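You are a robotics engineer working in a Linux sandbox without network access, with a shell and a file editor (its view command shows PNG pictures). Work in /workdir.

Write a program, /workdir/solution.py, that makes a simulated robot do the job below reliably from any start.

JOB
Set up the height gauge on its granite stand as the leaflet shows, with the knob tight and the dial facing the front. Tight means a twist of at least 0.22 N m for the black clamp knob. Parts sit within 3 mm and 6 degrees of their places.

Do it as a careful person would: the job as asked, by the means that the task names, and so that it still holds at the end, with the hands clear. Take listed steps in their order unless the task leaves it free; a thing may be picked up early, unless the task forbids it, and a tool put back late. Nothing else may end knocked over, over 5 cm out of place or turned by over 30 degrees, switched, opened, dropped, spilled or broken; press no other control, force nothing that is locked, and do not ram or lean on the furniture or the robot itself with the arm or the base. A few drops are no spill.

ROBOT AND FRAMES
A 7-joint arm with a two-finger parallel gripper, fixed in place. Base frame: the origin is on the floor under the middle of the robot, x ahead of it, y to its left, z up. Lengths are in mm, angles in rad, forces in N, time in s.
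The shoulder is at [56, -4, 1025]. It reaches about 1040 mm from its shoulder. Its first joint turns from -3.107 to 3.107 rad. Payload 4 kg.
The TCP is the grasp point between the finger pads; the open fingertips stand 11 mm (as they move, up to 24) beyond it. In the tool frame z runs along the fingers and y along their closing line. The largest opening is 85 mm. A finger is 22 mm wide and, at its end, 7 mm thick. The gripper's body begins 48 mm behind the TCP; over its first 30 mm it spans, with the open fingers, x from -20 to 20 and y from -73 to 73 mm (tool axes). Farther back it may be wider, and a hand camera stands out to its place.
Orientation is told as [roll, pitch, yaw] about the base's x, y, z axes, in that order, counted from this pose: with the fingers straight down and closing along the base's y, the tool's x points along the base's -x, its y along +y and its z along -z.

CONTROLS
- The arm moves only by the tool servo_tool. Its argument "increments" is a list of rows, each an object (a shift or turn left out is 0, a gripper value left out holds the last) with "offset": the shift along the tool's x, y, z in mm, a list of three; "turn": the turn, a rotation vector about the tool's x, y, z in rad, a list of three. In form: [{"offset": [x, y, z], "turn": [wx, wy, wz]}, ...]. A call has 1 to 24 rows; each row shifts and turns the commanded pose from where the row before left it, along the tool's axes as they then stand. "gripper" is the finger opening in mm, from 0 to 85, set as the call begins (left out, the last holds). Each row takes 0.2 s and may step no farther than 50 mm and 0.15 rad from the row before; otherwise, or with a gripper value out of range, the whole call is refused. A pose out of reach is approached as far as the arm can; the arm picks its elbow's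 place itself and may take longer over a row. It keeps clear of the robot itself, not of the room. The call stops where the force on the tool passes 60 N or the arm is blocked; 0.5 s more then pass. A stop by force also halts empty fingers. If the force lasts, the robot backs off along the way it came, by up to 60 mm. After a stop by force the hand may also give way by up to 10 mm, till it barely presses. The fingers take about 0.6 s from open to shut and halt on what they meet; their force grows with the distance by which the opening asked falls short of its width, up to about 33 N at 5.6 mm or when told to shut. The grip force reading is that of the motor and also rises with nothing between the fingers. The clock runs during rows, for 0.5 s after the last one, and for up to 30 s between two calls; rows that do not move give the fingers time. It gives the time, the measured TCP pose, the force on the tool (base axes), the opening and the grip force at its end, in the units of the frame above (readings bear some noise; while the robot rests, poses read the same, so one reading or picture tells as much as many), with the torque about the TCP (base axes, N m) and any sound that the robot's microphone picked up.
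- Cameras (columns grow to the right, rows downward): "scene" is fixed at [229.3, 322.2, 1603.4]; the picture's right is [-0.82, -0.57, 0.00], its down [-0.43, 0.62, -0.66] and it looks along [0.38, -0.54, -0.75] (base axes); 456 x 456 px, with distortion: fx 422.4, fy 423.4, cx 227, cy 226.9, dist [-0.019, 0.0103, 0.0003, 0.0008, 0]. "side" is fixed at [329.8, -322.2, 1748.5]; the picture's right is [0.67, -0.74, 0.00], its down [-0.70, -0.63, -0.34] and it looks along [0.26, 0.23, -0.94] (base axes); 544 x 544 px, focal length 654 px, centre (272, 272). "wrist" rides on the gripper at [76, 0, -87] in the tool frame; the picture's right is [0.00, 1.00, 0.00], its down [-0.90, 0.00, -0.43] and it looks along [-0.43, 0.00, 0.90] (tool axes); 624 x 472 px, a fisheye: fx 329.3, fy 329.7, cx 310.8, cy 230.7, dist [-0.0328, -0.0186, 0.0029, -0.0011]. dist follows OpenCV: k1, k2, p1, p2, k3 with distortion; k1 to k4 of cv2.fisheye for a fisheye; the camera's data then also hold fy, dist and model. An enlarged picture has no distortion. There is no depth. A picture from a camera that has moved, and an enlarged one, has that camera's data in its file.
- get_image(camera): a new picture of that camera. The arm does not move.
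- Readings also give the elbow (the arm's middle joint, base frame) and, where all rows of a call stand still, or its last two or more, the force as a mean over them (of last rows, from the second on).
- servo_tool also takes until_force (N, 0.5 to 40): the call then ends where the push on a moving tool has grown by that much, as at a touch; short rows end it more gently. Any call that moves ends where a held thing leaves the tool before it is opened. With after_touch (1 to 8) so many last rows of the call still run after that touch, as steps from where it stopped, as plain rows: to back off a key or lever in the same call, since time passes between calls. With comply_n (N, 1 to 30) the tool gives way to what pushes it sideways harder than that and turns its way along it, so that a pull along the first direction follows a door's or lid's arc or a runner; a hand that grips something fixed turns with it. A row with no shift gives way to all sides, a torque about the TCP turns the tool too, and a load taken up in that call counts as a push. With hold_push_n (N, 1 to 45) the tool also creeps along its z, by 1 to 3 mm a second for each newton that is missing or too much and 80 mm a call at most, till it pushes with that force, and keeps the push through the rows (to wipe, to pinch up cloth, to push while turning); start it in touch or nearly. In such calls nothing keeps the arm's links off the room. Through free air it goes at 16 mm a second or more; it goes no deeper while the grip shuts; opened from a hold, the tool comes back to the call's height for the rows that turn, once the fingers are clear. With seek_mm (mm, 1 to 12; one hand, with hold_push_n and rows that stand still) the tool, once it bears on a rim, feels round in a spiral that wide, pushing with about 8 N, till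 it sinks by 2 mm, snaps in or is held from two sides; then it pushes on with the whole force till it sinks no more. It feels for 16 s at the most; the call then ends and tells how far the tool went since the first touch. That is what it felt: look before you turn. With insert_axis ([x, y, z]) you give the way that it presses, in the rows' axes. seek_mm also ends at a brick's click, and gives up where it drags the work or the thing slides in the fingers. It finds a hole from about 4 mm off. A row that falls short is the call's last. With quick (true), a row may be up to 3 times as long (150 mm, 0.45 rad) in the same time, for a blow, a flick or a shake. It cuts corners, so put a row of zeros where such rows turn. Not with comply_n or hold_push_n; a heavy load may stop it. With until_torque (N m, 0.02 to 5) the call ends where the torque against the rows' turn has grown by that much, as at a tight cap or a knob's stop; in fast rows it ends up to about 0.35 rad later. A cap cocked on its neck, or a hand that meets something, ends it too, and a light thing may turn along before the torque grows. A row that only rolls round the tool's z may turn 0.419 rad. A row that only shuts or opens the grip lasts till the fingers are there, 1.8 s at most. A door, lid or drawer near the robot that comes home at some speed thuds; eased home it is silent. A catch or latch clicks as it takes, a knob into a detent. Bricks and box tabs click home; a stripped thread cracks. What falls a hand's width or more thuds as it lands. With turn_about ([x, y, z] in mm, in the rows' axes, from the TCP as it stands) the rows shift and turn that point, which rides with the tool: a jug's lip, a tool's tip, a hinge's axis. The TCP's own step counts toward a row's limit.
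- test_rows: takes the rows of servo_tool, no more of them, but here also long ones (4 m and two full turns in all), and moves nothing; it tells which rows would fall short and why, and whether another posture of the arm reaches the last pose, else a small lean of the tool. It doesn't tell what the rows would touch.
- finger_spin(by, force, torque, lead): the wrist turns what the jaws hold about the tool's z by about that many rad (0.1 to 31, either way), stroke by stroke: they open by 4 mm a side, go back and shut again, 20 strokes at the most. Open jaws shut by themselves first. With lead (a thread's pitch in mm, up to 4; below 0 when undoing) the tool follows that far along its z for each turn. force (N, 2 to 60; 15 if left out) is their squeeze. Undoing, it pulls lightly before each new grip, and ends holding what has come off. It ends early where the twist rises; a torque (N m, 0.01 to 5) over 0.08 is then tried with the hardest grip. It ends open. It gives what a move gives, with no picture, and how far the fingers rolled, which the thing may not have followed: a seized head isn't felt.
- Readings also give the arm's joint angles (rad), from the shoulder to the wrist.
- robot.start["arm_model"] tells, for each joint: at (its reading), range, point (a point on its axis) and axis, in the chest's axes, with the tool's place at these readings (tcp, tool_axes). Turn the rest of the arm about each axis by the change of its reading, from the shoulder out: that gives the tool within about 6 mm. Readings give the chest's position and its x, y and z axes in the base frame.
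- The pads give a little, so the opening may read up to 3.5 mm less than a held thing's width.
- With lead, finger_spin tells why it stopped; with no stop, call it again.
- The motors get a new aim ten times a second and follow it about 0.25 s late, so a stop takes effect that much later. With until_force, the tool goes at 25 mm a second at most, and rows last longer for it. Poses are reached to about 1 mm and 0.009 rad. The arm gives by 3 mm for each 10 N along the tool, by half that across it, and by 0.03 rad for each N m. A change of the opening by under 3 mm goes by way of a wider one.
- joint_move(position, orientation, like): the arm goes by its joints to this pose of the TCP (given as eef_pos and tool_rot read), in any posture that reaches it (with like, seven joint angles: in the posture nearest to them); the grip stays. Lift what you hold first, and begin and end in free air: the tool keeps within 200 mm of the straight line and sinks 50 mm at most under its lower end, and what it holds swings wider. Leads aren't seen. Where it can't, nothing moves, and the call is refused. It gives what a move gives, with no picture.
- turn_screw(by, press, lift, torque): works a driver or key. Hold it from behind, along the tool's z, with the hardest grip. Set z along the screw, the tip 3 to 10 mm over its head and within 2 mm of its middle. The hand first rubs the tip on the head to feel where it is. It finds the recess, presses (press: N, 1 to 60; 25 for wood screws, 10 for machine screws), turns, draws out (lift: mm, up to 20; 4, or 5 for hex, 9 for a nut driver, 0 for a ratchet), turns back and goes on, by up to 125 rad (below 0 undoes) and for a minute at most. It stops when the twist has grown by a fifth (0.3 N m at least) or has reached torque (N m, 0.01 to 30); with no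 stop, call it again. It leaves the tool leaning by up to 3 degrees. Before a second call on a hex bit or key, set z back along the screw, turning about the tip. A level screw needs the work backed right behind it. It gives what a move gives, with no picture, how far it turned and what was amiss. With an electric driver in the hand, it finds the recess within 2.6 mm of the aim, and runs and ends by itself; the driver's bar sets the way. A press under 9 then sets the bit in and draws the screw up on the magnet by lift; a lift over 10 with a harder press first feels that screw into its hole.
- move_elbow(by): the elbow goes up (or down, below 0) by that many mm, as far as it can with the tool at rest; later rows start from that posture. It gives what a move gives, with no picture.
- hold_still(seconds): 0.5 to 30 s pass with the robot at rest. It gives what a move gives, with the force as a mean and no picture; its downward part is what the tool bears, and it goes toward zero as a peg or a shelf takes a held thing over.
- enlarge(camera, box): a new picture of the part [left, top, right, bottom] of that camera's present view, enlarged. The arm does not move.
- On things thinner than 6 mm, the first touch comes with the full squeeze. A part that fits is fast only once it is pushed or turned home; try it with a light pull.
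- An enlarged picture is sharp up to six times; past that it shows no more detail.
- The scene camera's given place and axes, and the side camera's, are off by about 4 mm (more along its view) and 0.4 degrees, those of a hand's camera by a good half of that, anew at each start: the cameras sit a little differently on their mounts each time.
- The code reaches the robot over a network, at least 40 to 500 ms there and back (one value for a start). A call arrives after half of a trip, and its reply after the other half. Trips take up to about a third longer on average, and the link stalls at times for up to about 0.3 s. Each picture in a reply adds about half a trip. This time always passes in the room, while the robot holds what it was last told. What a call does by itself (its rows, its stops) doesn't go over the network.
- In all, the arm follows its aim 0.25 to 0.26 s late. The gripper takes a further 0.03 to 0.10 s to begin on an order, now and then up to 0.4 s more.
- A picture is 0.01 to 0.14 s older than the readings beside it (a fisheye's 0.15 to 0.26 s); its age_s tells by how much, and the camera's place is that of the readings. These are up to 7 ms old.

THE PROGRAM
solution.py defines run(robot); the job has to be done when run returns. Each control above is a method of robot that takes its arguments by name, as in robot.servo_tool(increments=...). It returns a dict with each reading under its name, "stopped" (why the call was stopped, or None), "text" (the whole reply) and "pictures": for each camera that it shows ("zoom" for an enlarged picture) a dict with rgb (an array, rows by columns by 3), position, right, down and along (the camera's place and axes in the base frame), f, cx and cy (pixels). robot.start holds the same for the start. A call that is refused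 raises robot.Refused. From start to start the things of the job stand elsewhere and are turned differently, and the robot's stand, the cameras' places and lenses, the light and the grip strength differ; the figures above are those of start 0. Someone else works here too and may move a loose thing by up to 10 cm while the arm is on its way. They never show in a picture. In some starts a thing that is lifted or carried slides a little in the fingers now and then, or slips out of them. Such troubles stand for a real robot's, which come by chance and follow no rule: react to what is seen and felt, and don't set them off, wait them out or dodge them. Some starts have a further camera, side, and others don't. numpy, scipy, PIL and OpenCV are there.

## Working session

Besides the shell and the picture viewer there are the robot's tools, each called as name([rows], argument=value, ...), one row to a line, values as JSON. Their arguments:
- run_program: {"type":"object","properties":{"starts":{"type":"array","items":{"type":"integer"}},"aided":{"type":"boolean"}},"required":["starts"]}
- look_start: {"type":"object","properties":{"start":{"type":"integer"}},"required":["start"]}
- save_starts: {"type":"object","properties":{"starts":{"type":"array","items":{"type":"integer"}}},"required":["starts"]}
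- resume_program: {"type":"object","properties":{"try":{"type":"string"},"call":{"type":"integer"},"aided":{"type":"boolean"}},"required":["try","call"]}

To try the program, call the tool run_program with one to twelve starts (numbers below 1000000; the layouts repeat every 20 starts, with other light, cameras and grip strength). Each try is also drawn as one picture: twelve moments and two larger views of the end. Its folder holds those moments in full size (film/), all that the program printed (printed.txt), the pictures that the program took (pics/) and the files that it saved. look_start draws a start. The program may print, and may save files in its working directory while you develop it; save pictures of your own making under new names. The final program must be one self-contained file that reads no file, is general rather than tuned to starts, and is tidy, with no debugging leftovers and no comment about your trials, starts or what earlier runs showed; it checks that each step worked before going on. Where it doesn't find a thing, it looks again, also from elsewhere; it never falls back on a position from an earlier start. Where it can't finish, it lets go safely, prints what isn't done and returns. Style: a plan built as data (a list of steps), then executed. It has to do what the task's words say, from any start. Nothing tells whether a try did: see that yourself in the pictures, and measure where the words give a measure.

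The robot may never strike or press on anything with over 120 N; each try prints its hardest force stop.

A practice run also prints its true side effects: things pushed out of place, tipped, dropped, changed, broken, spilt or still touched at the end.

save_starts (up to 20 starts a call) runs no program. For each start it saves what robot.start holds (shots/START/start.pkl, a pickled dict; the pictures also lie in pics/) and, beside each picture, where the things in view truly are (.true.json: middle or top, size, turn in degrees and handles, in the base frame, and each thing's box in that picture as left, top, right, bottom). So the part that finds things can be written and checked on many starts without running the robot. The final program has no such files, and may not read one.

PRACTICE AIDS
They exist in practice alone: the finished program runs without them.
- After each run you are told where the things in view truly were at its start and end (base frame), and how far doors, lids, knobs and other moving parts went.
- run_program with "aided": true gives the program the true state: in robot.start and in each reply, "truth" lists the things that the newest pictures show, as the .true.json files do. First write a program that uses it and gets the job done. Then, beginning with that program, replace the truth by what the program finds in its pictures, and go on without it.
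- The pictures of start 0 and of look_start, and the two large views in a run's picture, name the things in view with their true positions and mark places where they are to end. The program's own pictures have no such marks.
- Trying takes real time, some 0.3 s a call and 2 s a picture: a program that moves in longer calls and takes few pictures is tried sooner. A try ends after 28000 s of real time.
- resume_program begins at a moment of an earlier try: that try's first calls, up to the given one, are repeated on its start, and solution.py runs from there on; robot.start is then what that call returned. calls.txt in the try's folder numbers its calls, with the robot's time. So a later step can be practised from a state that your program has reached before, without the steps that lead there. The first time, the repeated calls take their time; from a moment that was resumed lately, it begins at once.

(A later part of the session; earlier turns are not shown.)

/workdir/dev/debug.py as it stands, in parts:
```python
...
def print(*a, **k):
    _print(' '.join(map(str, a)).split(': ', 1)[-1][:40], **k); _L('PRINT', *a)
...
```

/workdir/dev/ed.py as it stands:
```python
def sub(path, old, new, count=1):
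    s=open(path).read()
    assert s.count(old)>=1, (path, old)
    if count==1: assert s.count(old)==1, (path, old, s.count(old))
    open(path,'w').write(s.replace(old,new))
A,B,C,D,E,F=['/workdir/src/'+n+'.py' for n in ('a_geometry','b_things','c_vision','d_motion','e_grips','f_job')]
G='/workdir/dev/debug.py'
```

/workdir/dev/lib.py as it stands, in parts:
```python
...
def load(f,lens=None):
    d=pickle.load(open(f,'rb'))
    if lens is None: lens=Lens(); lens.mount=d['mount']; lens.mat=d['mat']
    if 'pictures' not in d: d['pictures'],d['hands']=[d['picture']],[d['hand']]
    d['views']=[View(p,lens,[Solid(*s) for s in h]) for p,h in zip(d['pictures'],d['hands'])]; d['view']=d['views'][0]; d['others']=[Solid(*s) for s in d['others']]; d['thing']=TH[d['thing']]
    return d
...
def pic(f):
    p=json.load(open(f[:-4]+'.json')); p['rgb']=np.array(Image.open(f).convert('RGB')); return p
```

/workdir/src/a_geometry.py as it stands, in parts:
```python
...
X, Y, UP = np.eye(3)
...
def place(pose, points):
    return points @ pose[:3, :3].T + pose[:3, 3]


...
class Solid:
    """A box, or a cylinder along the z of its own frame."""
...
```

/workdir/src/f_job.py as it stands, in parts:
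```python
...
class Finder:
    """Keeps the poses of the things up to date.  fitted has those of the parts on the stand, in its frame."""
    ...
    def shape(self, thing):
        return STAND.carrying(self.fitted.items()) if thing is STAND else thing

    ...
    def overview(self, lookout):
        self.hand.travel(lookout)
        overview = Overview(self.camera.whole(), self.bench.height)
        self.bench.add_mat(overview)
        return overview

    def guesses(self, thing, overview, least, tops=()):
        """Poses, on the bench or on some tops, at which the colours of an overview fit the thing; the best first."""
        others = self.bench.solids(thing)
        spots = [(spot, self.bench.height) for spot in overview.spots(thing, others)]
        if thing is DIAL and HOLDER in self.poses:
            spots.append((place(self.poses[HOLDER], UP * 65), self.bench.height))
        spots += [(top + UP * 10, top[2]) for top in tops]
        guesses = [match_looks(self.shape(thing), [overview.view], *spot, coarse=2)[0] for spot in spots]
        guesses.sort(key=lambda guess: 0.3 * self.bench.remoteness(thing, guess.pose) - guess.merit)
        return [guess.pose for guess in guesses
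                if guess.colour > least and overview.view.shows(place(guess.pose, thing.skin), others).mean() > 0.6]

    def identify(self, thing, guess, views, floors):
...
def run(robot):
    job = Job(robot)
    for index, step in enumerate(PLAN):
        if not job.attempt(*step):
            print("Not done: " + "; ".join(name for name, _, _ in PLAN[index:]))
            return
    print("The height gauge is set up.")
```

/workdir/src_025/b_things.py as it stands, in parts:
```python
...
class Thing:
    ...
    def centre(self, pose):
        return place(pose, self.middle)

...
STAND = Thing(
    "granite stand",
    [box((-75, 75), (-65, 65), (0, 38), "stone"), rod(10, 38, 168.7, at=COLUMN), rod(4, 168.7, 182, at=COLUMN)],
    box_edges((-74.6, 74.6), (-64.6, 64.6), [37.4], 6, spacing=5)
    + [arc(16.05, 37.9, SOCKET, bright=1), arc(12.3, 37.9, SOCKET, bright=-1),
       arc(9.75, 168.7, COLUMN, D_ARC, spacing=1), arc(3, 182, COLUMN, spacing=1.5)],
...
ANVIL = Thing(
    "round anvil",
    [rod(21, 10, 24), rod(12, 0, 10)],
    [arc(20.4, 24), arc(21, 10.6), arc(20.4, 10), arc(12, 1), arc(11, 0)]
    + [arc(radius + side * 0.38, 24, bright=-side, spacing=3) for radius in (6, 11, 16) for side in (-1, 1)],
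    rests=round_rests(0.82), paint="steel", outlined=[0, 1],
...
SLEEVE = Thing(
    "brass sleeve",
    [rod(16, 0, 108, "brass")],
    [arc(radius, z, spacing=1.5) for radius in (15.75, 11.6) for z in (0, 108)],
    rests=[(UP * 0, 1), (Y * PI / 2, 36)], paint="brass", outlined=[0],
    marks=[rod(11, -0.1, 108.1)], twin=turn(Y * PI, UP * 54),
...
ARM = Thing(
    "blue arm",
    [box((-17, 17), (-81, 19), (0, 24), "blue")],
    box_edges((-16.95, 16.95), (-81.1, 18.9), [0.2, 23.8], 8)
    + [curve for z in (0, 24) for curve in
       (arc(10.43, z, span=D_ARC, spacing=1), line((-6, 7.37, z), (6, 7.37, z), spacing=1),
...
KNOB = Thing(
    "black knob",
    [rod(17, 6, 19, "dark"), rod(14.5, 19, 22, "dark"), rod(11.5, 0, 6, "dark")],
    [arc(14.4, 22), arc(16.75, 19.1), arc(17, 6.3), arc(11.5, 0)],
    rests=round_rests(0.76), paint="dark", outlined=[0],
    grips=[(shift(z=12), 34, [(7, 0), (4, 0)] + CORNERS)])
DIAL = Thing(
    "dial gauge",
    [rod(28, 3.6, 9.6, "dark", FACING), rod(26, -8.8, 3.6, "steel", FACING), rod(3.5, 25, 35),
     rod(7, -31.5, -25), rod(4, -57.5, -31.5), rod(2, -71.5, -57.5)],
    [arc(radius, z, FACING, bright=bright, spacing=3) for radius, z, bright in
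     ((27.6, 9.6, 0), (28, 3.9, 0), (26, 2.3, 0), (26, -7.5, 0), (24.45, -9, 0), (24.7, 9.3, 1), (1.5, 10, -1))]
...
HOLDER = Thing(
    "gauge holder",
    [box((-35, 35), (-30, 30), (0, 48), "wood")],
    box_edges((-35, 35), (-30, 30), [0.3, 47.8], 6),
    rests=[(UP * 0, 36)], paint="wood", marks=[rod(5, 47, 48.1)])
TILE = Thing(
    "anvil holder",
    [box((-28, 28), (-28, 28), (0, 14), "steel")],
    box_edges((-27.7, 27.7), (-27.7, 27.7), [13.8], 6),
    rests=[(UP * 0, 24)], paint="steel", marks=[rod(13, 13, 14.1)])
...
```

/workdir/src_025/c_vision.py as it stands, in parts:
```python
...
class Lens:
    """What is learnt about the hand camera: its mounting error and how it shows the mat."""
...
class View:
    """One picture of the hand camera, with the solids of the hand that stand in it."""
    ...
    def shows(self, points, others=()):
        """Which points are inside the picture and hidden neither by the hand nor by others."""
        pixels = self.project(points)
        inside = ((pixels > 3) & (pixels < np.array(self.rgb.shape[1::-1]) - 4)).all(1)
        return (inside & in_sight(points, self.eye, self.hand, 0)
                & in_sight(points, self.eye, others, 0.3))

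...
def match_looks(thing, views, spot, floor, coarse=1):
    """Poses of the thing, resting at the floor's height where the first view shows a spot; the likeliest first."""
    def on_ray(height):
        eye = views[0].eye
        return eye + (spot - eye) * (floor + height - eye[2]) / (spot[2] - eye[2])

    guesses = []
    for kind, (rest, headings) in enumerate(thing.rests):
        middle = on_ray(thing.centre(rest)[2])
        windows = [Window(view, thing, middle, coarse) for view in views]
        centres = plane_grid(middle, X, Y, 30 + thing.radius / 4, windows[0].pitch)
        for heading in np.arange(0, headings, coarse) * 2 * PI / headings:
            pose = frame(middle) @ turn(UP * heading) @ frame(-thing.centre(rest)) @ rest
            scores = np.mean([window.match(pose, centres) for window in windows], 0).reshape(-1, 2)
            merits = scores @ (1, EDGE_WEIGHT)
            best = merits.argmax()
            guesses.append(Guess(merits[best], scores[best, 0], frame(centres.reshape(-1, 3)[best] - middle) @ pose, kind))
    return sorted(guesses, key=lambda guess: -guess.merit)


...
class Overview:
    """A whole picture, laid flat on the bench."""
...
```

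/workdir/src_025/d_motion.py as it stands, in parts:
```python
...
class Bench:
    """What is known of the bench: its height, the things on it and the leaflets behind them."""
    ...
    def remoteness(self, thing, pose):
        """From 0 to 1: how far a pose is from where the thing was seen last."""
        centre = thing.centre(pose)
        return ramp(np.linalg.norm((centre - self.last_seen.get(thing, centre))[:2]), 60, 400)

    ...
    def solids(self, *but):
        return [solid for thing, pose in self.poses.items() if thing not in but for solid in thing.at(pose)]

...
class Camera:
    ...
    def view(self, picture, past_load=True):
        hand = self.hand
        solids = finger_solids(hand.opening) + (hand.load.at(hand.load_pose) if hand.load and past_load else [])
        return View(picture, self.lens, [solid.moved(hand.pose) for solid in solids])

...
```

```bash
cd /workdir && for s in 101 107 111; do echo == $s; grep -a "recognise\|>> survey\|>> calibrate\|>> search\|<< plan_move\|>> examine" runs/025_start$s/log.txt | tr -s ' ' | cut -c1-190 | head -32; done
```

```text
== 101
 3 11.5 >> survey
 7 15.3 recognise granite stand 1 share 0.98 merit 4.91 [547.81 -5.38 828.23] yaw -96.5 tilt 0.5 | true [550.0, -4.0, 831.0] -96.0 0 cpu 0.4
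 8 15.3 recognise gauge holder 1 share 0.86 merit 2.83 [ 580.11 -184.67 759.45] yaw -105.5 tilt 0.3 | true [582.0, -182.0, 764.0] -106.0 0 cpu 0.4
 9 15.3 recognise anvil holder 1 share 0.98 merit 2.72 [416.98 187.87 747. ] yaw 0.1 tilt 0.5 | true [420.0, 190.0, 747.0] -90.0 0 cpu 0.4
 10 15.3 recognise blue arm 1 share 0.97 merit 4.59 [384.95 -9.43 751.54] yaw -106.5 tilt 2.1 | true [388.0, -7.0, 752.0] -107.0 0 cpu 0.7
 11 15.3 recognise brass sleeve 1 share 0.96 merit 4.82 [614.39 161.76 789.94] yaw -0.3 tilt 0.6 | true [617.0, 163.0, 794.0] -152.0 0 cpu 0.4
 12 15.3 recognise round anvil 1 share 0.85 merit 4.46 [509.9 232.43 750.42] yaw -0.1 tilt 0.6 | true [513.0, 234.0, 752.0] 22.0 0 cpu 1.1
 13 15.3 recognise black knob 1 share 0.77 merit 3.05 [ 423.27 -211.27 750.73] yaw -0.0 tilt 0.7 | true [426.0, -210.0, 751.0] -104.0 0 cpu 0.8
 14 15.3 recognise dial gauge 1 share 0.27 merit 0.74 [ 686.64 -217.13 761.16] yaw 100.8 tilt 65.5 | true [582.0, -182.0, 801.0] -106.0 0 cpu 4.5
 15 15.3 recognise dial gauge 1 share 0.18 merit 0.40 [258.98 169.95 761.45] yaw 169.2 tilt 65.9 | true [582.0, -182.0, 801.0] -106.0 0 cpu 4.4
 19 47.4 recognise dial gauge 1 share 0.40 merit 1.78 [ 690.3 -416.51 747.35] yaw 164.0 tilt 95.5 | true [582.0, -182.0, 801.0] -106.0 0 cpu 5.0
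 20 47.4 recognise dial gauge 1 share 0.10 merit 0.16 [ 292.98 -363.34 801.25] yaw -11.5 tilt 1.3 | true [582.0, -182.0, 801.0] -106.0 0 cpu 4.2
 27 81.3 recognise dial gauge 1 share 0.44 merit 1.18 [ 688.54 -197.22 801.59] yaw 91.9 tilt 4.5 | true [582.0, -182.0, 801.0] -106.0 0 cpu 3.8
 28 81.3 recognise dial gauge 1 share 0.36 merit 0.78 [ 675.47 -425.22 761.15] yaw -86.4 tilt 66.2 | true [582.0, -182.0, 801.0] -106.0 0 cpu 4.2
 32 102.2 recognise dial gauge 1 share 0.39 merit 1.18 [ 690.24 -166.3 801.15] yaw 92.0 tilt 1.1 | true [582.0, -182.0, 801.0] -106.0 0 cpu 4.8
 36 118.7 recognise dial gauge 1 share 0.18 merit 0.59 [ 273.37 -206.97 749.15] yaw 28.5 tilt 92.3 | true [582.0, -182.0, 801.0] -106.0 0 cpu 5.2
 39 135.5 >> calibrate
 54 172.7 >> search dial gauge
 59 182.7 recognise gauge holder 1 share 0.87 merit 2.85 [ 582.92 -182.84 762.66] yaw -105.4 tilt 0.2 | true [582.0, -182.0, 764.0] -106.0 0 cpu 0.5
 59 182.7 >> examine dial gauge
 66 222.5 recognise dial gauge 2 share 0.77 merit 3.98 [ 580.79 -182.01 802.05] yaw -105.5 tilt 0.4 | true [582.0, -182.0, 801.0] -106.0 0 cpu 15.6
 70 248.2 << plan_move cost 1.01 w 42 pick [512.96 233.89 775.15 0. -0. 3.55] [513.46 0. 0.73 -0.07] to 0.0 [519.48 -0.3 780.6 ] yaw -96.4 tilt 0.0 cpu 0.7
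110 320.5 << plan_move cost 3.86 w 32 pick [616.58 162.77 841.72 0. -0. 3.34] [593.35 0. 1.04 -0.08] to 0.0 [584.37 -7.85 833. ] yaw -96.3 tilt 0.1 cpu 4.9
143 385.1 << plan_move cost 2.66 w 34 pick [400.1 -11.32 767.59 0. -0. 2.85] [344.31 0. 0.34 -0.25] to 0.0 [553.01 -4.45 898.69] yaw -96.3 tilt 0.0 cpu 0.9
176 442.8 << plan_move cost 0.03 w 34 pick [ 425.19 -210.38 768.49 -0. -0. 2.68] [424.86 0. 0.52 0.07] to 0.0 [584.27 -7.83 929.07] yaw -96.3 tilt 0.0 cpu 0.3
232 728.5 << plan_move cost 0.54 w 19 pick [ 581.65 -182.67 836.41 0. -0. 4.44] [565.88 0. 0.96 1.64] to 0.0 [519.31 0.17 924.38] yaw -96.1 tilt 0.0 cpu 1.4
== 107
 3 11.5 >> survey
 7 15.2 recognise granite stand 1 share 0.98 merit 4.49 [571.2 -0.39 828.17] yaw -105.7 tilt 0.2 | true [570.0, -1.0, 831.0] -106.0 0 cpu 0.7
 8 15.2 recognise gauge holder 1 share 0.83 merit 2.59 [ 604.03 -162.06 760.63] yaw 72.1 tilt 0.4 | true [602.0, -162.0, 764.0] -108.0 0 cpu 0.5
 9 15.2 recognise anvil holder 1 share 1.00 merit 3.53 [471.29 139.79 747.37] yaw 0.1 tilt 0.6 | true [470.0, 140.0, 747.0] -90.0 0 cpu 0.4
 10 15.2 recognise blue arm 1 share 1.00 merit 4.94 [397.42 4.83 749.06] yaw 0.8 tilt 0.6 | true [396.0, 4.0, 752.0] 1.0 0 cpu 0.6
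 11 15.2 recognise brass sleeve 1 share 0.96 merit 4.64 [ 488.26 -180.5 791.18] yaw -0.0 tilt 0.3 | true [486.0, -181.0, 794.0] 76.0 0 cpu 0.4
 12 15.2 recognise round anvil 1 share 0.83 merit 4.33 [583.34 265.39 752.02] yaw -0.0 tilt 0.4 | true [583.0, 266.0, 752.0] -32.0 0 cpu 0.9
 13 15.2 recognise black knob 1 share 0.80 merit 3.03 [ 569.77 -268.87 750.1 ] yaw 0.4 tilt 0.9 | true [568.0, -271.0, 751.0] -132.0 0 cpu 1.0
 14 15.2 recognise dial gauge 1 share 0.17 merit 0.36 [288.32 163.29 761.17] yaw 158.4 tilt 67.4 | true [602.0, -162.0, 801.0] -108.0 0 cpu 4.4
 15 15.2 recognise dial gauge 1 share 0.28 merit 0.72 [ 709.46 -214.91 760.89] yaw 101.9 tilt 66.6 | true [602.0, -162.0, 801.0] -108.0 0 cpu 3.8
 19 45.9 recognise dial gauge 1 share 0.25 merit 0.59 [ 738.46 -267.41 801.29] yaw 171.3 tilt 2.4 | true [602.0, -162.0, 801.0] -108.0 0 cpu 5.0
 23 62.6 recognise dial gauge 1 share 0.29 merit 0.72 [303. 372.89 801.39] yaw 156.5 tilt 10.8 | true [602.0, -162.0, 801.0] -108.0 0 cpu 4.3
 27 79.0 recognise dial gauge 1 share 0.40 merit 1.23 [ 719.44 -219.46 761.23] yaw 84.5 tilt 63.2 | true [602.0, -162.0, 801.0] -108.0 0 cpu 4.8
 31 95.7 recognise dial gauge 1 share 0.32 merit 0.88 [ 715.8 -192.25 761.34] yaw 93.1 tilt 65.7 | true [602.0, -162.0, 801.0] -108.0 0 cpu 4.8
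 32 95.7 recognise dial gauge 1 share 0.29 merit 1.13 [856.12 489.23 749.43] yaw -177.9 tilt 100.8 | true [602.0, -162.0, 801.0] -108.0 0 cpu 5.3
 36 118.4 recognise dial gauge 1 share 0.20 merit 0.69 [ 302.39 -171.17 748.91] yaw 134.9 tilt 90.6 | true [602.0, -162.0, 801.0] -108.0 0 cpu 5.5
 40 135.6 recognise dial gauge 1 share 0.22 merit 0.49 [330.1 194.52 801.23] yaw -9.4 tilt 1.7 | true [602.0, -162.0, 801.0] -108.0 0 cpu 4.3
 41 135.6 recognise dial gauge 1 share 0.21 merit 0.77 [290.85 212.41 749.83] yaw -130.4 tilt 89.4 | true [602.0, -162.0, 801.0] -108.0 0 cpu 4.4
 41 135.6 >> calibrate
 56 181.9 >> search dial gauge
 61 191.1 recognise gauge holder 1 share 0.83 merit 2.56 [ 601.15 -163.1 762.83] yaw 71.8 tilt 0.2 | true [602.0, -162.0, 764.0] -108.0 0 cpu 0.6
 61 191.1 >> examine dial gauge
 67 226.4 recognise dial gauge 2 share 0.19 merit 0.74 [482.61 131.27 751.51] yaw -131.1 tilt 90.8 | true [602.0, -162.0, 801.0] -108.0 0 cpu 26.6
 67 226.4 >> examine dial gauge
 74 269.0 recognise dial gauge 2 share 0.74 merit 3.83 [ 600.63 -162.06 802.01] yaw -108.0 tilt 0.4 | true [602.0, -162.0, 801.0] -108.0 0 cpu 25.9
 77 301.6 << plan_move cost 0.99 w 42 pick [582.53 265.25 774.8 0. -0. 3.55] [588.92 0. 0.91 -0.07] to 0.0 [540.3 7.11 780.31] yaw -105.9 tilt 0.1 cpu 0.7
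112 367.7 << plan_move cost 3.84 w 32 pick [ 485.96 -181.53 841.3 -0. -0. 2.74] [479.29 0. 0.79 0. ] to 0.0 [603.11 -11.48 832.55] yaw -105.8 tilt 0.1 cpu 4.2
148 433.3 << plan_move cost 2.91 w 34 pick [395.3 17.18 767.18 0. -0. 4.72] [339.61 0. 0.33 1.53] to 0.0 [573.31 -2.21 898.59] yaw -106.0 tilt 0.2 cpu 0.9
187 503.7 << plan_move cost 0.15 w 34 pick [ 567.16 -271.13 768.19 -0. -0. 1.89] [577.42 0. 0.87 -0.76] to 0.0 [603.2 -10.99 929.21] yaw -105.9 tilt 0.2 cpu 0.3
244 787.7 << plan_move cost 0.51 w 19 pick [ 601.44 -162.77 836.13 -0. -0. 4.39] [577.97 0. 0.99 1.54] to 0.0 [540.04 7.5 924.56] yaw -105.9 tilt 0.2 cpu 1.4
== 111
 3 12.2 >> survey
 7 15.6 recognise granite stand 1 share 0.97 merit 4.64 [671.01 -86.79 830.67] yaw 87.4 tilt 0.4 | true [671.0, -90.0, 831.0] 87.0 0 cpu 0.6
 8 15.6 recognise gauge holder 1 share 0.87 merit 3.00 [ 736.78 -219.46 761.55] yaw 88.4 tilt 0.7 | true [735.0, -222.0, 764.0] -92.0 0 cpu 0.4
 9 15.6 recognise anvil holder 1 share 1.00 merit 3.64 [519.86 92.06 748.12] yaw 0.2 tilt 0.9 | true [520.0, 90.0, 747.0] -90.0 0 cpu 0.4
 10 15.6 recognise blue arm 1 share 1.00 merit 4.84 [442.9 44.82 750.31] yaw 2.3 tilt 1.2 | true [443.0, 43.0, 752.0] 2.0 0 cpu 0.7
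 11 15.6 recognise brass sleeve 1 share 0.90 merit 4.50 [ 461.14 -157.57 791.03] yaw -0.0 tilt 0.4 | true [460.0, -159.0, 794.0] -151.0 0 cpu 0.4
 12 15.6 recognise round anvil 1 share 0.83 merit 4.25 [543.35 -87.02 749.96] yaw 0.5 tilt 11.4 | true [541.0, -88.0, 752.0] 132.0 0 cpu 1.2
 13 15.6 recognise black knob 1 share 0.75 merit 3.18 [ 516.03 -307.3 750.32] yaw 0.1 tilt 1.8 | true [515.0, -311.0, 751.0] 10.0 0 cpu 0.9
 17 35.3 recognise dial gauge 1 share 0.33 merit 0.66 [384.34 40.74 759.92] yaw 68.6 tilt 67.5 | true [735.0, -222.0, 801.0] -92.0 0 cpu 4.5
 21 51.4 recognise dial gauge 1 share 0.52 merit 1.93 [ 734.99 -218.44 800.67] yaw -92.7 tilt 1.8 | true [735.0, -222.0, 801.0] -92.0 0 cpu 3.6
 25 65.6 recognise dial gauge 1 share 0.28 merit 1.14 [ 812. -496.07 748.75] yaw -122.1 tilt 88.2 | true [735.0, -222.0, 801.0] -92.0 0 cpu 4.6
 29 81.2 recognise dial gauge 1 share 0.29 merit 1.12 [903.16 430.29 749.89] yaw 172.7 tilt 94.2 | true [735.0, -222.0, 801.0] -92.0 0 cpu 4.9
 35 107.1 >> calibrate
 50 141.7 >> search dial gauge
 55 150.7 recognise gauge holder 1 share 0.87 merit 3.00 [ 735.21 -222.61 762.42] yaw 88.0 tilt 0.3 | true [735.0, -222.0, 764.0] -92.0 0 cpu 0.5
 55 150.7 >> examine dial gauge
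 61 185.6 recognise dial gauge 2 share 0.16 merit 0.65 [514.14 82.67 762.26] yaw 131.6 tilt 89.4 | true [735.0, -222.0, 801.0] -92.0 0 cpu 27.9
 61 185.6 >> examine dial gauge
 67 227.1 recognise dial gauge 2 share 0.16 merit 0.66 [498.94 77.05 764.7 ] yaw 147.3 tilt 92.7 | true [735.0, -222.0, 801.0] -92.0 0 cpu 25.8
 71 259.7 recognise gauge holder 1 share 0.88 merit 2.82 [ 735.71 -221.61 763.52] yaw 88.0 tilt 0.4 | true [735.0, -222.0, 764.0] -92.0 0 cpu 0.4
 71 259.7 >> examine dial gauge
 78 294.9 recognise dial gauge 2 share 0.17 merit 0.70 [557.65 -71.06 771.34] yaw -54.6 tilt 106.9 | true [735.0, -222.0, 801.0] -92.0 0 cpu 29.8
 78 294.9 >> examine dial gauge
 85 338.8 recognise dial gauge 2 share 0.74 merit 3.74 [ 734.21 -221.45 801.11] yaw -92.0 tilt 0.4 | true [735.0, -222.0, 801.0] -92.0 0 cpu 27.1
 85 338.8 >> examine round anvil
 92 379.8 recognise round anvil 2 share 0.89 merit 5.96 [541.13 -87.17 751.52] yaw 0.0 tilt 0.1 | true [541.0, -88.0, 752.0] 132.0 0 cpu 1.4
 92 379.8 << plan_move cost 1.99 w 42 pick [539.02 -88.49 776.36 0.07 -0.11 3.69] [461.65 0.19 0.53 0.95] to 0.0 [700.85 -90.64 780.2 ] yaw 87.2 tilt 0.0 cpu 2.4
134 462.4 << plan_move cost 3.84 w 32 pick [ 460.14 -159.03 841.15 -0. -0. 2.67] [448.15 0. 0.73 -0.09] to 0.0 [635.85 -87.74 832.46] yaw 87.1 tilt 0.1 cpu 3.5
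149 488.7 >> search brass sleeve
153 493.2 >> examine brass sleeve
159 506.1 recognise brass sleeve 2 share 0.95 merit 5.09 [525. -88.47 755.56] yaw 53.8 tilt 89.8 | true [525.0, -89.0, 756.0] 139.0 90 cpu 1.1
159 506.1 << plan_move cost 12.73 w 32 pick [ 513.67 -101.5 767.55 0.5 -0.43 0.86] [410.25 1.24 0.7 -0.52] to 0.0 [635.85 -87.74 832.46] yaw 87.1 tilt 0.1 cpu 1.7
```

```bash
cd /workdir && cat dev/lib.py; ls runs/025_start111/ | head -80; ls runs/025_start111/pics | head -20; ls dev; cat dev/t21.py
```

```text
import pickle,sys,time,glob
exec(''.join(open(f'/workdir/src/{n}.py').read() for n in ('a_geometry','b_things','c_vision','d_motion','e_grips','f_job')))
from PIL import Image
np.set_printoptions(suppress=True,linewidth=200,precision=2)
TH={t.name:t for t in (STAND,ANVIL,ARM,KNOB,DIAL,SLEEVE,HOLDER,TILE)}
def load(f,lens=None):
    d=pickle.load(open(f,'rb'))
    if lens is None: lens=Lens(); lens.mount=d['mount']; lens.mat=d['mat']
    if 'pictures' not in d: d['pictures'],d['hands']=[d['picture']],[d['hand']]
    d['views']=[View(p,lens,[Solid(*s) for s in h]) for p,h in zip(d['pictures'],d['hands'])]; d['view']=d['views'][0]; d['others']=[Solid(*s) for s in d['others']]; d['thing']=TH[d['thing']]
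    return d
def six(p): return '%s %s'%(p[:3,3],1000*rotation_vector(p))
def draw(view,thing,pose,others=(),im=None):
    im=np.array(view.picture['rgb']).copy() if im is None else im
    pts,n,g,seen=edge_gaps(view,thing,pose,1.2,others)
    for p,ok in zip(view.project(pts),seen&(np.abs(g)<.45)): cv2.circle(im,(int(p[0]*16),int(p[1]*16)),18,(0,255,0) if ok else (255,0,0),-1,cv2.LINE_AA,4)
    return im
def show(ims,cols=3,w=500,name='a'):
    ims=[cv2.resize(i,(w,w),interpolation=cv2.INTER_AREA) for i in ims]
    while len(ims)%cols: ims.append(ims[0]*0)
    Image.fromarray(np.vstack([np.hstack(ims[i:i+cols]) for i in range(0,len(ims),cols)])).save(f'/workdir/pics/{name}.png')
import json
def pic(f):
    p=json.load(open(f[:-4]+'.json')); p['rgb']=np.array(Image.open(f).convert('RGB')); return p
calls.txt
f007_stand_rec.jpg
f007_stand_rec.pkl
f008_holder_rec.jpg
f008_holder_rec.pkl
f009_holder_rec.jpg
f009_holder_rec.pkl
f010_arm_rec.jpg
f010_arm_rec.pkl
f011_sleeve_rec.jpg
f011_sleeve_rec.pkl
f012_anvil_rec.jpg
f012_anvil_rec.pkl
f013_knob_rec.jpg
f013_knob_rec.pkl
f017_gauge_rec.jpg
f017_gauge_rec.pkl
f021_gauge_rec.jpg
f021_gauge_rec.pkl
f025_gauge_rec.jpg
f025_gauge_rec.pkl
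f029_gauge_rec.jpg
f029_gauge_rec.pkl
f038_stand_fit.jpg
f038_stand_fit.pkl
f041_stand_fit.jpg
f041_stand_fit.pkl
f044_stand_fit.jpg
f044_stand_fit.pkl
f047_stand_fit.jpg
f047_stand_fit.pkl
f050_stand_fit.jpg
f050_stand_fit.pkl
f054_ov.pkl
f055_holder_rec.jpg
f055_holder_rec.pkl
f061_gauge_exa.jpg
f061_gauge_exa.pkl
f067_gauge_exa.jpg
f067_gauge_exa.pkl
f070_ov.pkl
f071_holder_rec.jpg
f071_holder_rec.pkl
f078_gauge_exa.jpg
f078_gauge_exa.pkl
f085_gauge_exa.jpg
f085_gauge_exa.pkl
f092_anvil_exa.jpg
f092_anvil_exa.pkl
f096_anvil_fit.jpg
f096_anvil_fit.pkl
f103_anvil_load.jpg
f103_anvil_load.pkl
f110_anvil_load.jpg
f110_anvil_load.pkl
f111_stand_fit.jpg
f111_stand_fit.pkl
f123_stand_fit.jpg
f123_stand_fit.pkl
f129_anvil_fit.jpg
f129_anvil_fit.pkl
f134_sleeve_fit.jpg
f134_sleeve_fit.pkl
f138_sleeve_fit.jpg
f138_sleeve_fit.pkl
f145_sleeve_load.jpg
f145_sleeve_load.pkl
f153_ov.pkl
f159_sleeve_exa.jpg
f159_sleeve_exa.pkl
f165_sleeve_fit.jpg
f165_sleeve_fit.pkl
f172_sleeve_load.jpg
f172_sleeve_load.pkl
f179_sleeve_load.jpg
f179_sleeve_load.pkl
f180_stand_fit.jpg
f180_stand_fit.pkl
f193_stand_fit.jpg
f193_stand_fit.pkl
000_scene.json
000_scene.png
000_side.json
000_side.png
000_wrist.json
000_wrist.png
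007_wrist.json
007_wrist.png
008_zoom.json
008_zoom.png
010_zoom.json
010_zoom.png
011_zoom.json
011_zoom.png
012_zoom.json
012_zoom.png
013_zoom.json
013_zoom.png
015_zoom.json
015_zoom.png
L.sh
base0.py
base1.py
bundle.py
cols.pkl
debug.py
ed.py
gather_parts.py
hand14.pkl
lg.sh
lib.py
m1.py
m2.py
m3.py
meas.py
mont.py
plan.py
s1.py
sum.sh
t1.py
t10.py
t11.py
t12.py
t13.py
t14.py
t15.py
t16.py
t17.py
t18.py
t19.py
t2.py
t20.py
t21.py
t22.py
t3.py
t4.py
t5.py
t6.py
t7.py
t8.py
t9.py
v1.py
v2.py
# recognise regression over dumps: t21.py glob...
exec(open('/workdir/dev/lib.py').read())
from multiprocessing import Pool
cv2.setNumThreads(1)
NN={'black knob':'black clamp knob','blue arm':'blue gauge arm','brass sleeve':'brass height sleeve','granite stand':'granite gauge stand'}
def one(f):
    d=load(f); th=d['thing']; T=d['T'].get(NN.get(th.name,th.name))
    if not T: return None
    t=time.process_time(); spot,floors=d['args']; fit=recognise(d['views'],th,spot,floors,d['others']); t=time.process_time()-t
    c=np.array(T['centre']); v=d['views'][0]
    near=np.linalg.norm(np.cross(c-v.eye,unit(spot-v.eye)))<28 and all(w.shows(c[None])[0] for w in d['views'])
    if fit.pose is None: return f,th.name,near,0,999,999,t,0
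    tilt=np.degrees(np.arccos(np.clip(fit.pose[2,2],-1,1))); dt=abs(tilt-T['tilt'])
    if len(th.twins)>1: dt=min(dt,abs(180-tilt-T['tilt']))
    if th is DIAL and T['tilt']<5 and tilt<12: dt=max(dt,abs(np.degrees(wrap(np.arctan2(fit.pose[1,0],fit.pose[0,0])-np.radians(T['yaw'])))))
    if th is ARM and T['tilt']<5 and fit.pose[2,2]>.9: dt=max(dt,abs(np.degrees(wrap(np.arctan2(fit.pose[1,0],fit.pose[0,0])-np.radians(T['yaw'])))))
    return f,th.name,near,fit.share,np.linalg.norm(th.centre(fit.pose)-c),dt,t,fit.merit
fs=[f for g in sys.argv[1:] for f in sorted(glob.glob(g))]
with Pool(int(os.cpu_count()) if (os:=__import__('os')) else 1) as p: R=[r for r in p.map(one,fs,1) if r]
good=[r for r in R if r[4]<9 and r[5]<12]; acc=lambda r:r[3]>(.45 if 'gauge holder' in r[1] else .55)
print('n',len(R),'good',sum(map(acc,good)),'cpu %.1f'%np.mean([r[6] for r in R]),'low shares',sorted(round(r[3],2) for r in good if 'holder' not in r[1])[:8])
for r in R:
    if (r not in good and (acc(r) or r[2])) or (r in good and not acc(r)): print('WRONG' if acc(r) else 'miss ',r[0][5:-4],'near' if r[2] else '-','share %.2f d %.0f a %.0f merit %.1f'%(r[3],r[4],r[5],r[7]))
print('false shares',sorted((round(r[3],2) for r in R if r not in good),reverse=True)[:12])
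```

```bash
cd /workdir && cat > dev/t23.py <<'EOF'
# first overview: rank of the true place among the guesses.  t23.py rundirs
exec(open('/workdir/dev/lib.py').read())
from multiprocessing import Pool
cv2.setNumThreads(1)
NN={'black knob':'black clamp knob','blue arm':'blue gauge arm','brass sleeve':'brass height sleeve','granite stand':'granite gauge stand'}
class H: pass
def one(run):
    recs=sorted(glob.glob(run+'/f0[01]*_rec.pkl'))
    if not recs: return ''
    d0=pickle.load(open(recs[0],'rb')); T=d0['T']
    if not T: return ''
    f=sorted(glob.glob(run+'/pics/*_wrist.png'))[1]
    lens=Lens(); view=View(pic(f),lens,[Solid(*s) for s in d0['hands'][0]])
    ov=Overview(view,740); h=H(); h.bench=Bench(740); fi=Finder(h,None); out=[]
    for th in [STAND, HOLDER, TILE, ARM, SLEEVE, ANVIL, KNOB, DIAL]:
        t=T.get(NN.get(th.name,th.name))
        if not t: continue
        c=np.array(t['centre']); t0=time.process_time()
        gs=fi.guesses(th,ov,0.62); ds=[np.linalg.norm((th.centre(g)-c)[:2]) for g in gs]
        rank=next((i for i,x in enumerate(ds) if x<30),None)
        if rank!=0: out.append('%s rank %s of %d'%(th.name,rank,len(gs)))
        if th is DIAL and HOLDER in fi.poses and 'V' in __import__('os').environ:
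            g=match_looks(th,[view],place(fi.poses[HOLDER],UP*65),740,2)
            k0=[x for x in g if x.kind==0][0]
            out.append('[tilt %d best kind %d %.2f %.2f; k0 %.2f %.2f d %.0f]'%(t['tilt'],g[0].kind,g[0].merit,g[0].colour,k0.merit,k0.colour,np.linalg.norm(th.centre(k0.pose)-c)))
        for r in recs:
            d=pickle.load(open(r,'rb'))
            if d['thing']==th.name and d['pose'] is not None and np.linalg.norm(th.centre(d['pose'])-c)<12: fi.poses[th]=d['pose']; break
    return run[-12:]+' '+'; '.join(out)
with Pool(2) as p:
    for r in p.map(one,sys.argv[1:],1):
        if r: print(r)
EOF
V=1 timeout 550 python dev/t23.py runs/025_start* runs/020_start*
```

```text
025_start100 dial gauge rank None of 1
025_start101 dial gauge rank None of 3; [tilt 0 best kind 5 1.15 0.81; k0 1.15 0.79 d 2]
025_start102 dial gauge rank None of 2; [tilt 0 best kind 5 1.20 0.84; k0 1.12 0.78 d 1]
025_start103 dial gauge rank None of 2; [tilt 0 best kind 4 1.04 0.73; k0 0.94 0.74 d 4]
025_start104 dial gauge rank None of 1
025_start105 dial gauge rank None of 1; [tilt 0 best kind 4 1.01 0.76; k0 0.89 0.73 d 7]
025_start106 
025_start107 dial gauge rank None of 3; [tilt 0 best kind 4 1.09 0.78; k0 1.05 0.70 d 4]
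025_start108 [tilt 0 best kind 0 1.09 0.77; k0 1.09 0.77 d 7]
025_start109 dial gauge rank None of 2
025_start110 dial gauge rank None of 0; [tilt 0 best kind 4 1.11 0.79; k0 1.06 0.77 d 2]
025_start111 dial gauge rank None of 0; [tilt 0 best kind 5 1.04 0.75; k0 1.00 0.70 d 2]
/020_start60 [tilt 4 best kind 4 1.07 0.71; k0 1.05 0.74 d 4]
/020_start61 dial gauge rank None of 2; [tilt 0 best kind 5 1.17 0.82; k0 1.16 0.78 d 1]
/020_start62 dial gauge rank None of 3; [tilt 0 best kind 5 1.17 0.83; k0 1.08 0.75 d 2]
/020_start63 dial gauge rank None of 1
/020_start65 dial gauge rank None of 0; [tilt 0 best kind 4 1.03 0.77; k0 0.89 0.72 d 11]
/020_start66 dial gauge rank None of 0; [tilt 0 best kind 5 1.08 0.77; k0 1.06 0.75 d 5]
/020_start67 dial gauge rank None of 1; [tilt 0 best kind 4 1.12 0.81; k0 1.09 0.75 d 3]
/020_start68 dial gauge rank None of 0; [tilt 0 best kind 5 1.13 0.81; k0 1.10 0.77 d 5]
/020_start69 dial gauge rank None of 2
/020_start71 dial gauge rank None of 1; [tilt 0 best kind 5 1.06 0.81; k0 1.04 0.73 d 5]
/020_start75 dial gauge rank None of 1; [tilt 0 best kind 5 1.12 0.78; k0 1.07 0.73 d 5]
/020_start76 [tilt 0 best kind 5 1.03 0.72; k0 1.02 0.73 d 6]
```

```bash
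cd /workdir && cat > /tmp/e1.py <<'EOF'
exec(open('/workdir/dev/ed.py').read())
sub(F, '''        guesses = [match_looks(self.shape(thing), [overview.view], *spot, coarse=2)[0] for spot in spots]
        guesses.sort(key=lambda guess: 0.3 * self.bench.remoteness(thing, guess.pose) - guess.merit)
        return [guess.pose for guess in guesses
                if guess.colour > least and overview.view.shows(place(guess.pose, thing.skin), others).mean() > 0.6]
''', '''        guesses = []
        for spot, floor in spots:
            fitting = (guess for guess in match_looks(self.shape(thing), [view], spot, floor, coarse=2)
                       if guess.colour > least and view.shows(place(guess.pose, thing.skin), others).mean() > 0.6)
            guesses += itertools.islice(fitting, 1)
        guesses.sort(key=lambda guess: 0.3 * self.bench.remoteness(thing, guess.pose) - guess.merit)
        return [guess.pose for guess in guesses]
''')
sub(F, '''        others = self.bench.solids(thing)
        spots = [(spot, self.bench.height) for spot in overview.spots(thing, others)]''', '''        view, others = overview.view, self.bench.solids(thing)
        spots = [(spot, self.bench.height) for spot in overview.spots(thing, others)]''')
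EOF
python /tmp/e1.py; V=1 timeout 550 python dev/t23.py runs/025_start* runs/020_start*; for s in 100 104 109; do grep -a "recognise" runs/025_start$s/log.txt | tr -s ' ' | cut -c1-190 | grep -a "gauge holder\|dial" | head -5; done
```

```text
025_start100 dial gauge rank None of 1
025_start101 [tilt 0 best kind 5 1.15 0.81; k0 1.15 0.79 d 2]
025_start102 [tilt 0 best kind 5 1.20 0.84; k0 1.12 0.78 d 1]
025_start103 dial gauge rank 2 of 3; [tilt 0 best kind 4 1.04 0.73; k0 0.94 0.74 d 4]
025_start104 dial gauge rank None of 2
025_start105 [tilt 0 best kind 4 1.01 0.76; k0 0.89 0.73 d 7]
025_start106 
025_start107 [tilt 0 best kind 4 1.09 0.78; k0 1.05 0.70 d 4]
025_start108 [tilt 0 best kind 0 1.09 0.77; k0 1.09 0.77 d 7]
025_start109 dial gauge rank None of 2
025_start110 [tilt 0 best kind 4 1.11 0.79; k0 1.06 0.77 d 2]
025_start111 [tilt 0 best kind 5 1.04 0.75; k0 1.00 0.70 d 2]
/020_start60 [tilt 4 best kind 4 1.07 0.71; k0 1.05 0.74 d 4]
/020_start61 [tilt 0 best kind 5 1.17 0.82; k0 1.16 0.78 d 1]
/020_start62 [tilt 0 best kind 5 1.17 0.83; k0 1.08 0.75 d 2]
/020_start63 dial gauge rank None of 1
/020_start65 [tilt 0 best kind 4 1.03 0.77; k0 0.89 0.72 d 11]
/020_start66 [tilt 0 best kind 5 1.08 0.77; k0 1.06 0.75 d 5]
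/020_start67 [tilt 0 best kind 4 1.12 0.81; k0 1.09 0.75 d 3]
/020_start68 [tilt 0 best kind 5 1.13 0.81; k0 1.10 0.77 d 5]
/020_start69 dial gauge rank None of 2
/020_start71 [tilt 0 best kind 5 1.06 0.81; k0 1.04 0.73 d 5]
/020_start75 [tilt 0 best kind 5 1.12 0.78; k0 1.07 0.73 d 5]
/020_start76 [tilt 0 best kind 5 1.03 0.72; k0 1.02 0.73 d 6]
 8 14.3 recognise gauge holder 1 share 0.94 merit 3.91 [ 683.59 -252.06 764.27] yaw 90.0 tilt 0.4 cpu 0.4
 14 14.3 recognise dial gauge 1 share 0.71 merit 3.00 [ 719.64 -246.36 803.01] yaw 176.7 tilt 4.2 | true [717.0, -245.0, 801.0] 177.0 4 cpu 3.9
 8 15.8 recognise gauge holder 1 share 0.87 merit 3.15 [ 710.04 -313.65 763.68] yaw 79.2 tilt 0.6 cpu 0.4
 14 15.8 recognise dial gauge 1 share 0.25 merit 0.97 [826.17 -59.59 749.8 ] yaw 20.6 tilt 89.1 | true [705.0, -314.0, 801.0] -101.0 0 cpu 4.3
 18 42.5 recognise dial gauge 1 share 0.27 merit 1.01 [ 824.65 -121.52 749.73] yaw 155.6 tilt 93.7 | true [705.0, -314.0, 801.0] -101.0 0 cpu 5.2
 19 42.5 recognise dial gauge 1 share 0.23 merit 0.61 [ 793.96 -373.97 801.01] yaw 157.5 tilt 2.3 | true [705.0, -314.0, 801.0] -101.0 0 cpu 4.1
 23 63.9 recognise dial gauge 1 share 0.51 merit 1.90 [ 712.56 -317.54 800.39] yaw -99.3 tilt 2.2 | true [705.0, -314.0, 801.0] -101.0 0 cpu 4.2
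 8 14.0 recognise gauge holder 1 share 0.94 merit 3.43 [ 709.3 -204. 762.35] yaw -65.9 tilt 0.6 cpu 0.4
 14 14.0 recognise dial gauge 1 share 0.29 merit 0.68 [811.19 34.26 760.79] yaw 106.9 tilt 70.5 | true [704.0, -203.0, 801.0] -66.0 0 cpu 4.7
 18 37.0 recognise dial gauge 1 share 0.34 merit 0.70 [387.37 33.38 761.14] yaw 68.0 tilt 68.5 | true [704.0, -203.0, 801.0] -66.0 0 cpu 4.8
 25 64.3 recognise dial gauge 1 share 0.36 merit 0.87 [ 778.49 -457.08 760.99] yaw 86.2 tilt 68.0 | true [704.0, -203.0, 801.0] -66.0 0 cpu 3.8
 29 77.9 recognise dial gauge 1 share 0.27 merit 1.07 [906.84 472.47 749.4 ] yaw -13.9 tilt 84.3 | true [704.0, -203.0, 801.0] -66.0 0 cpu 4.7
```

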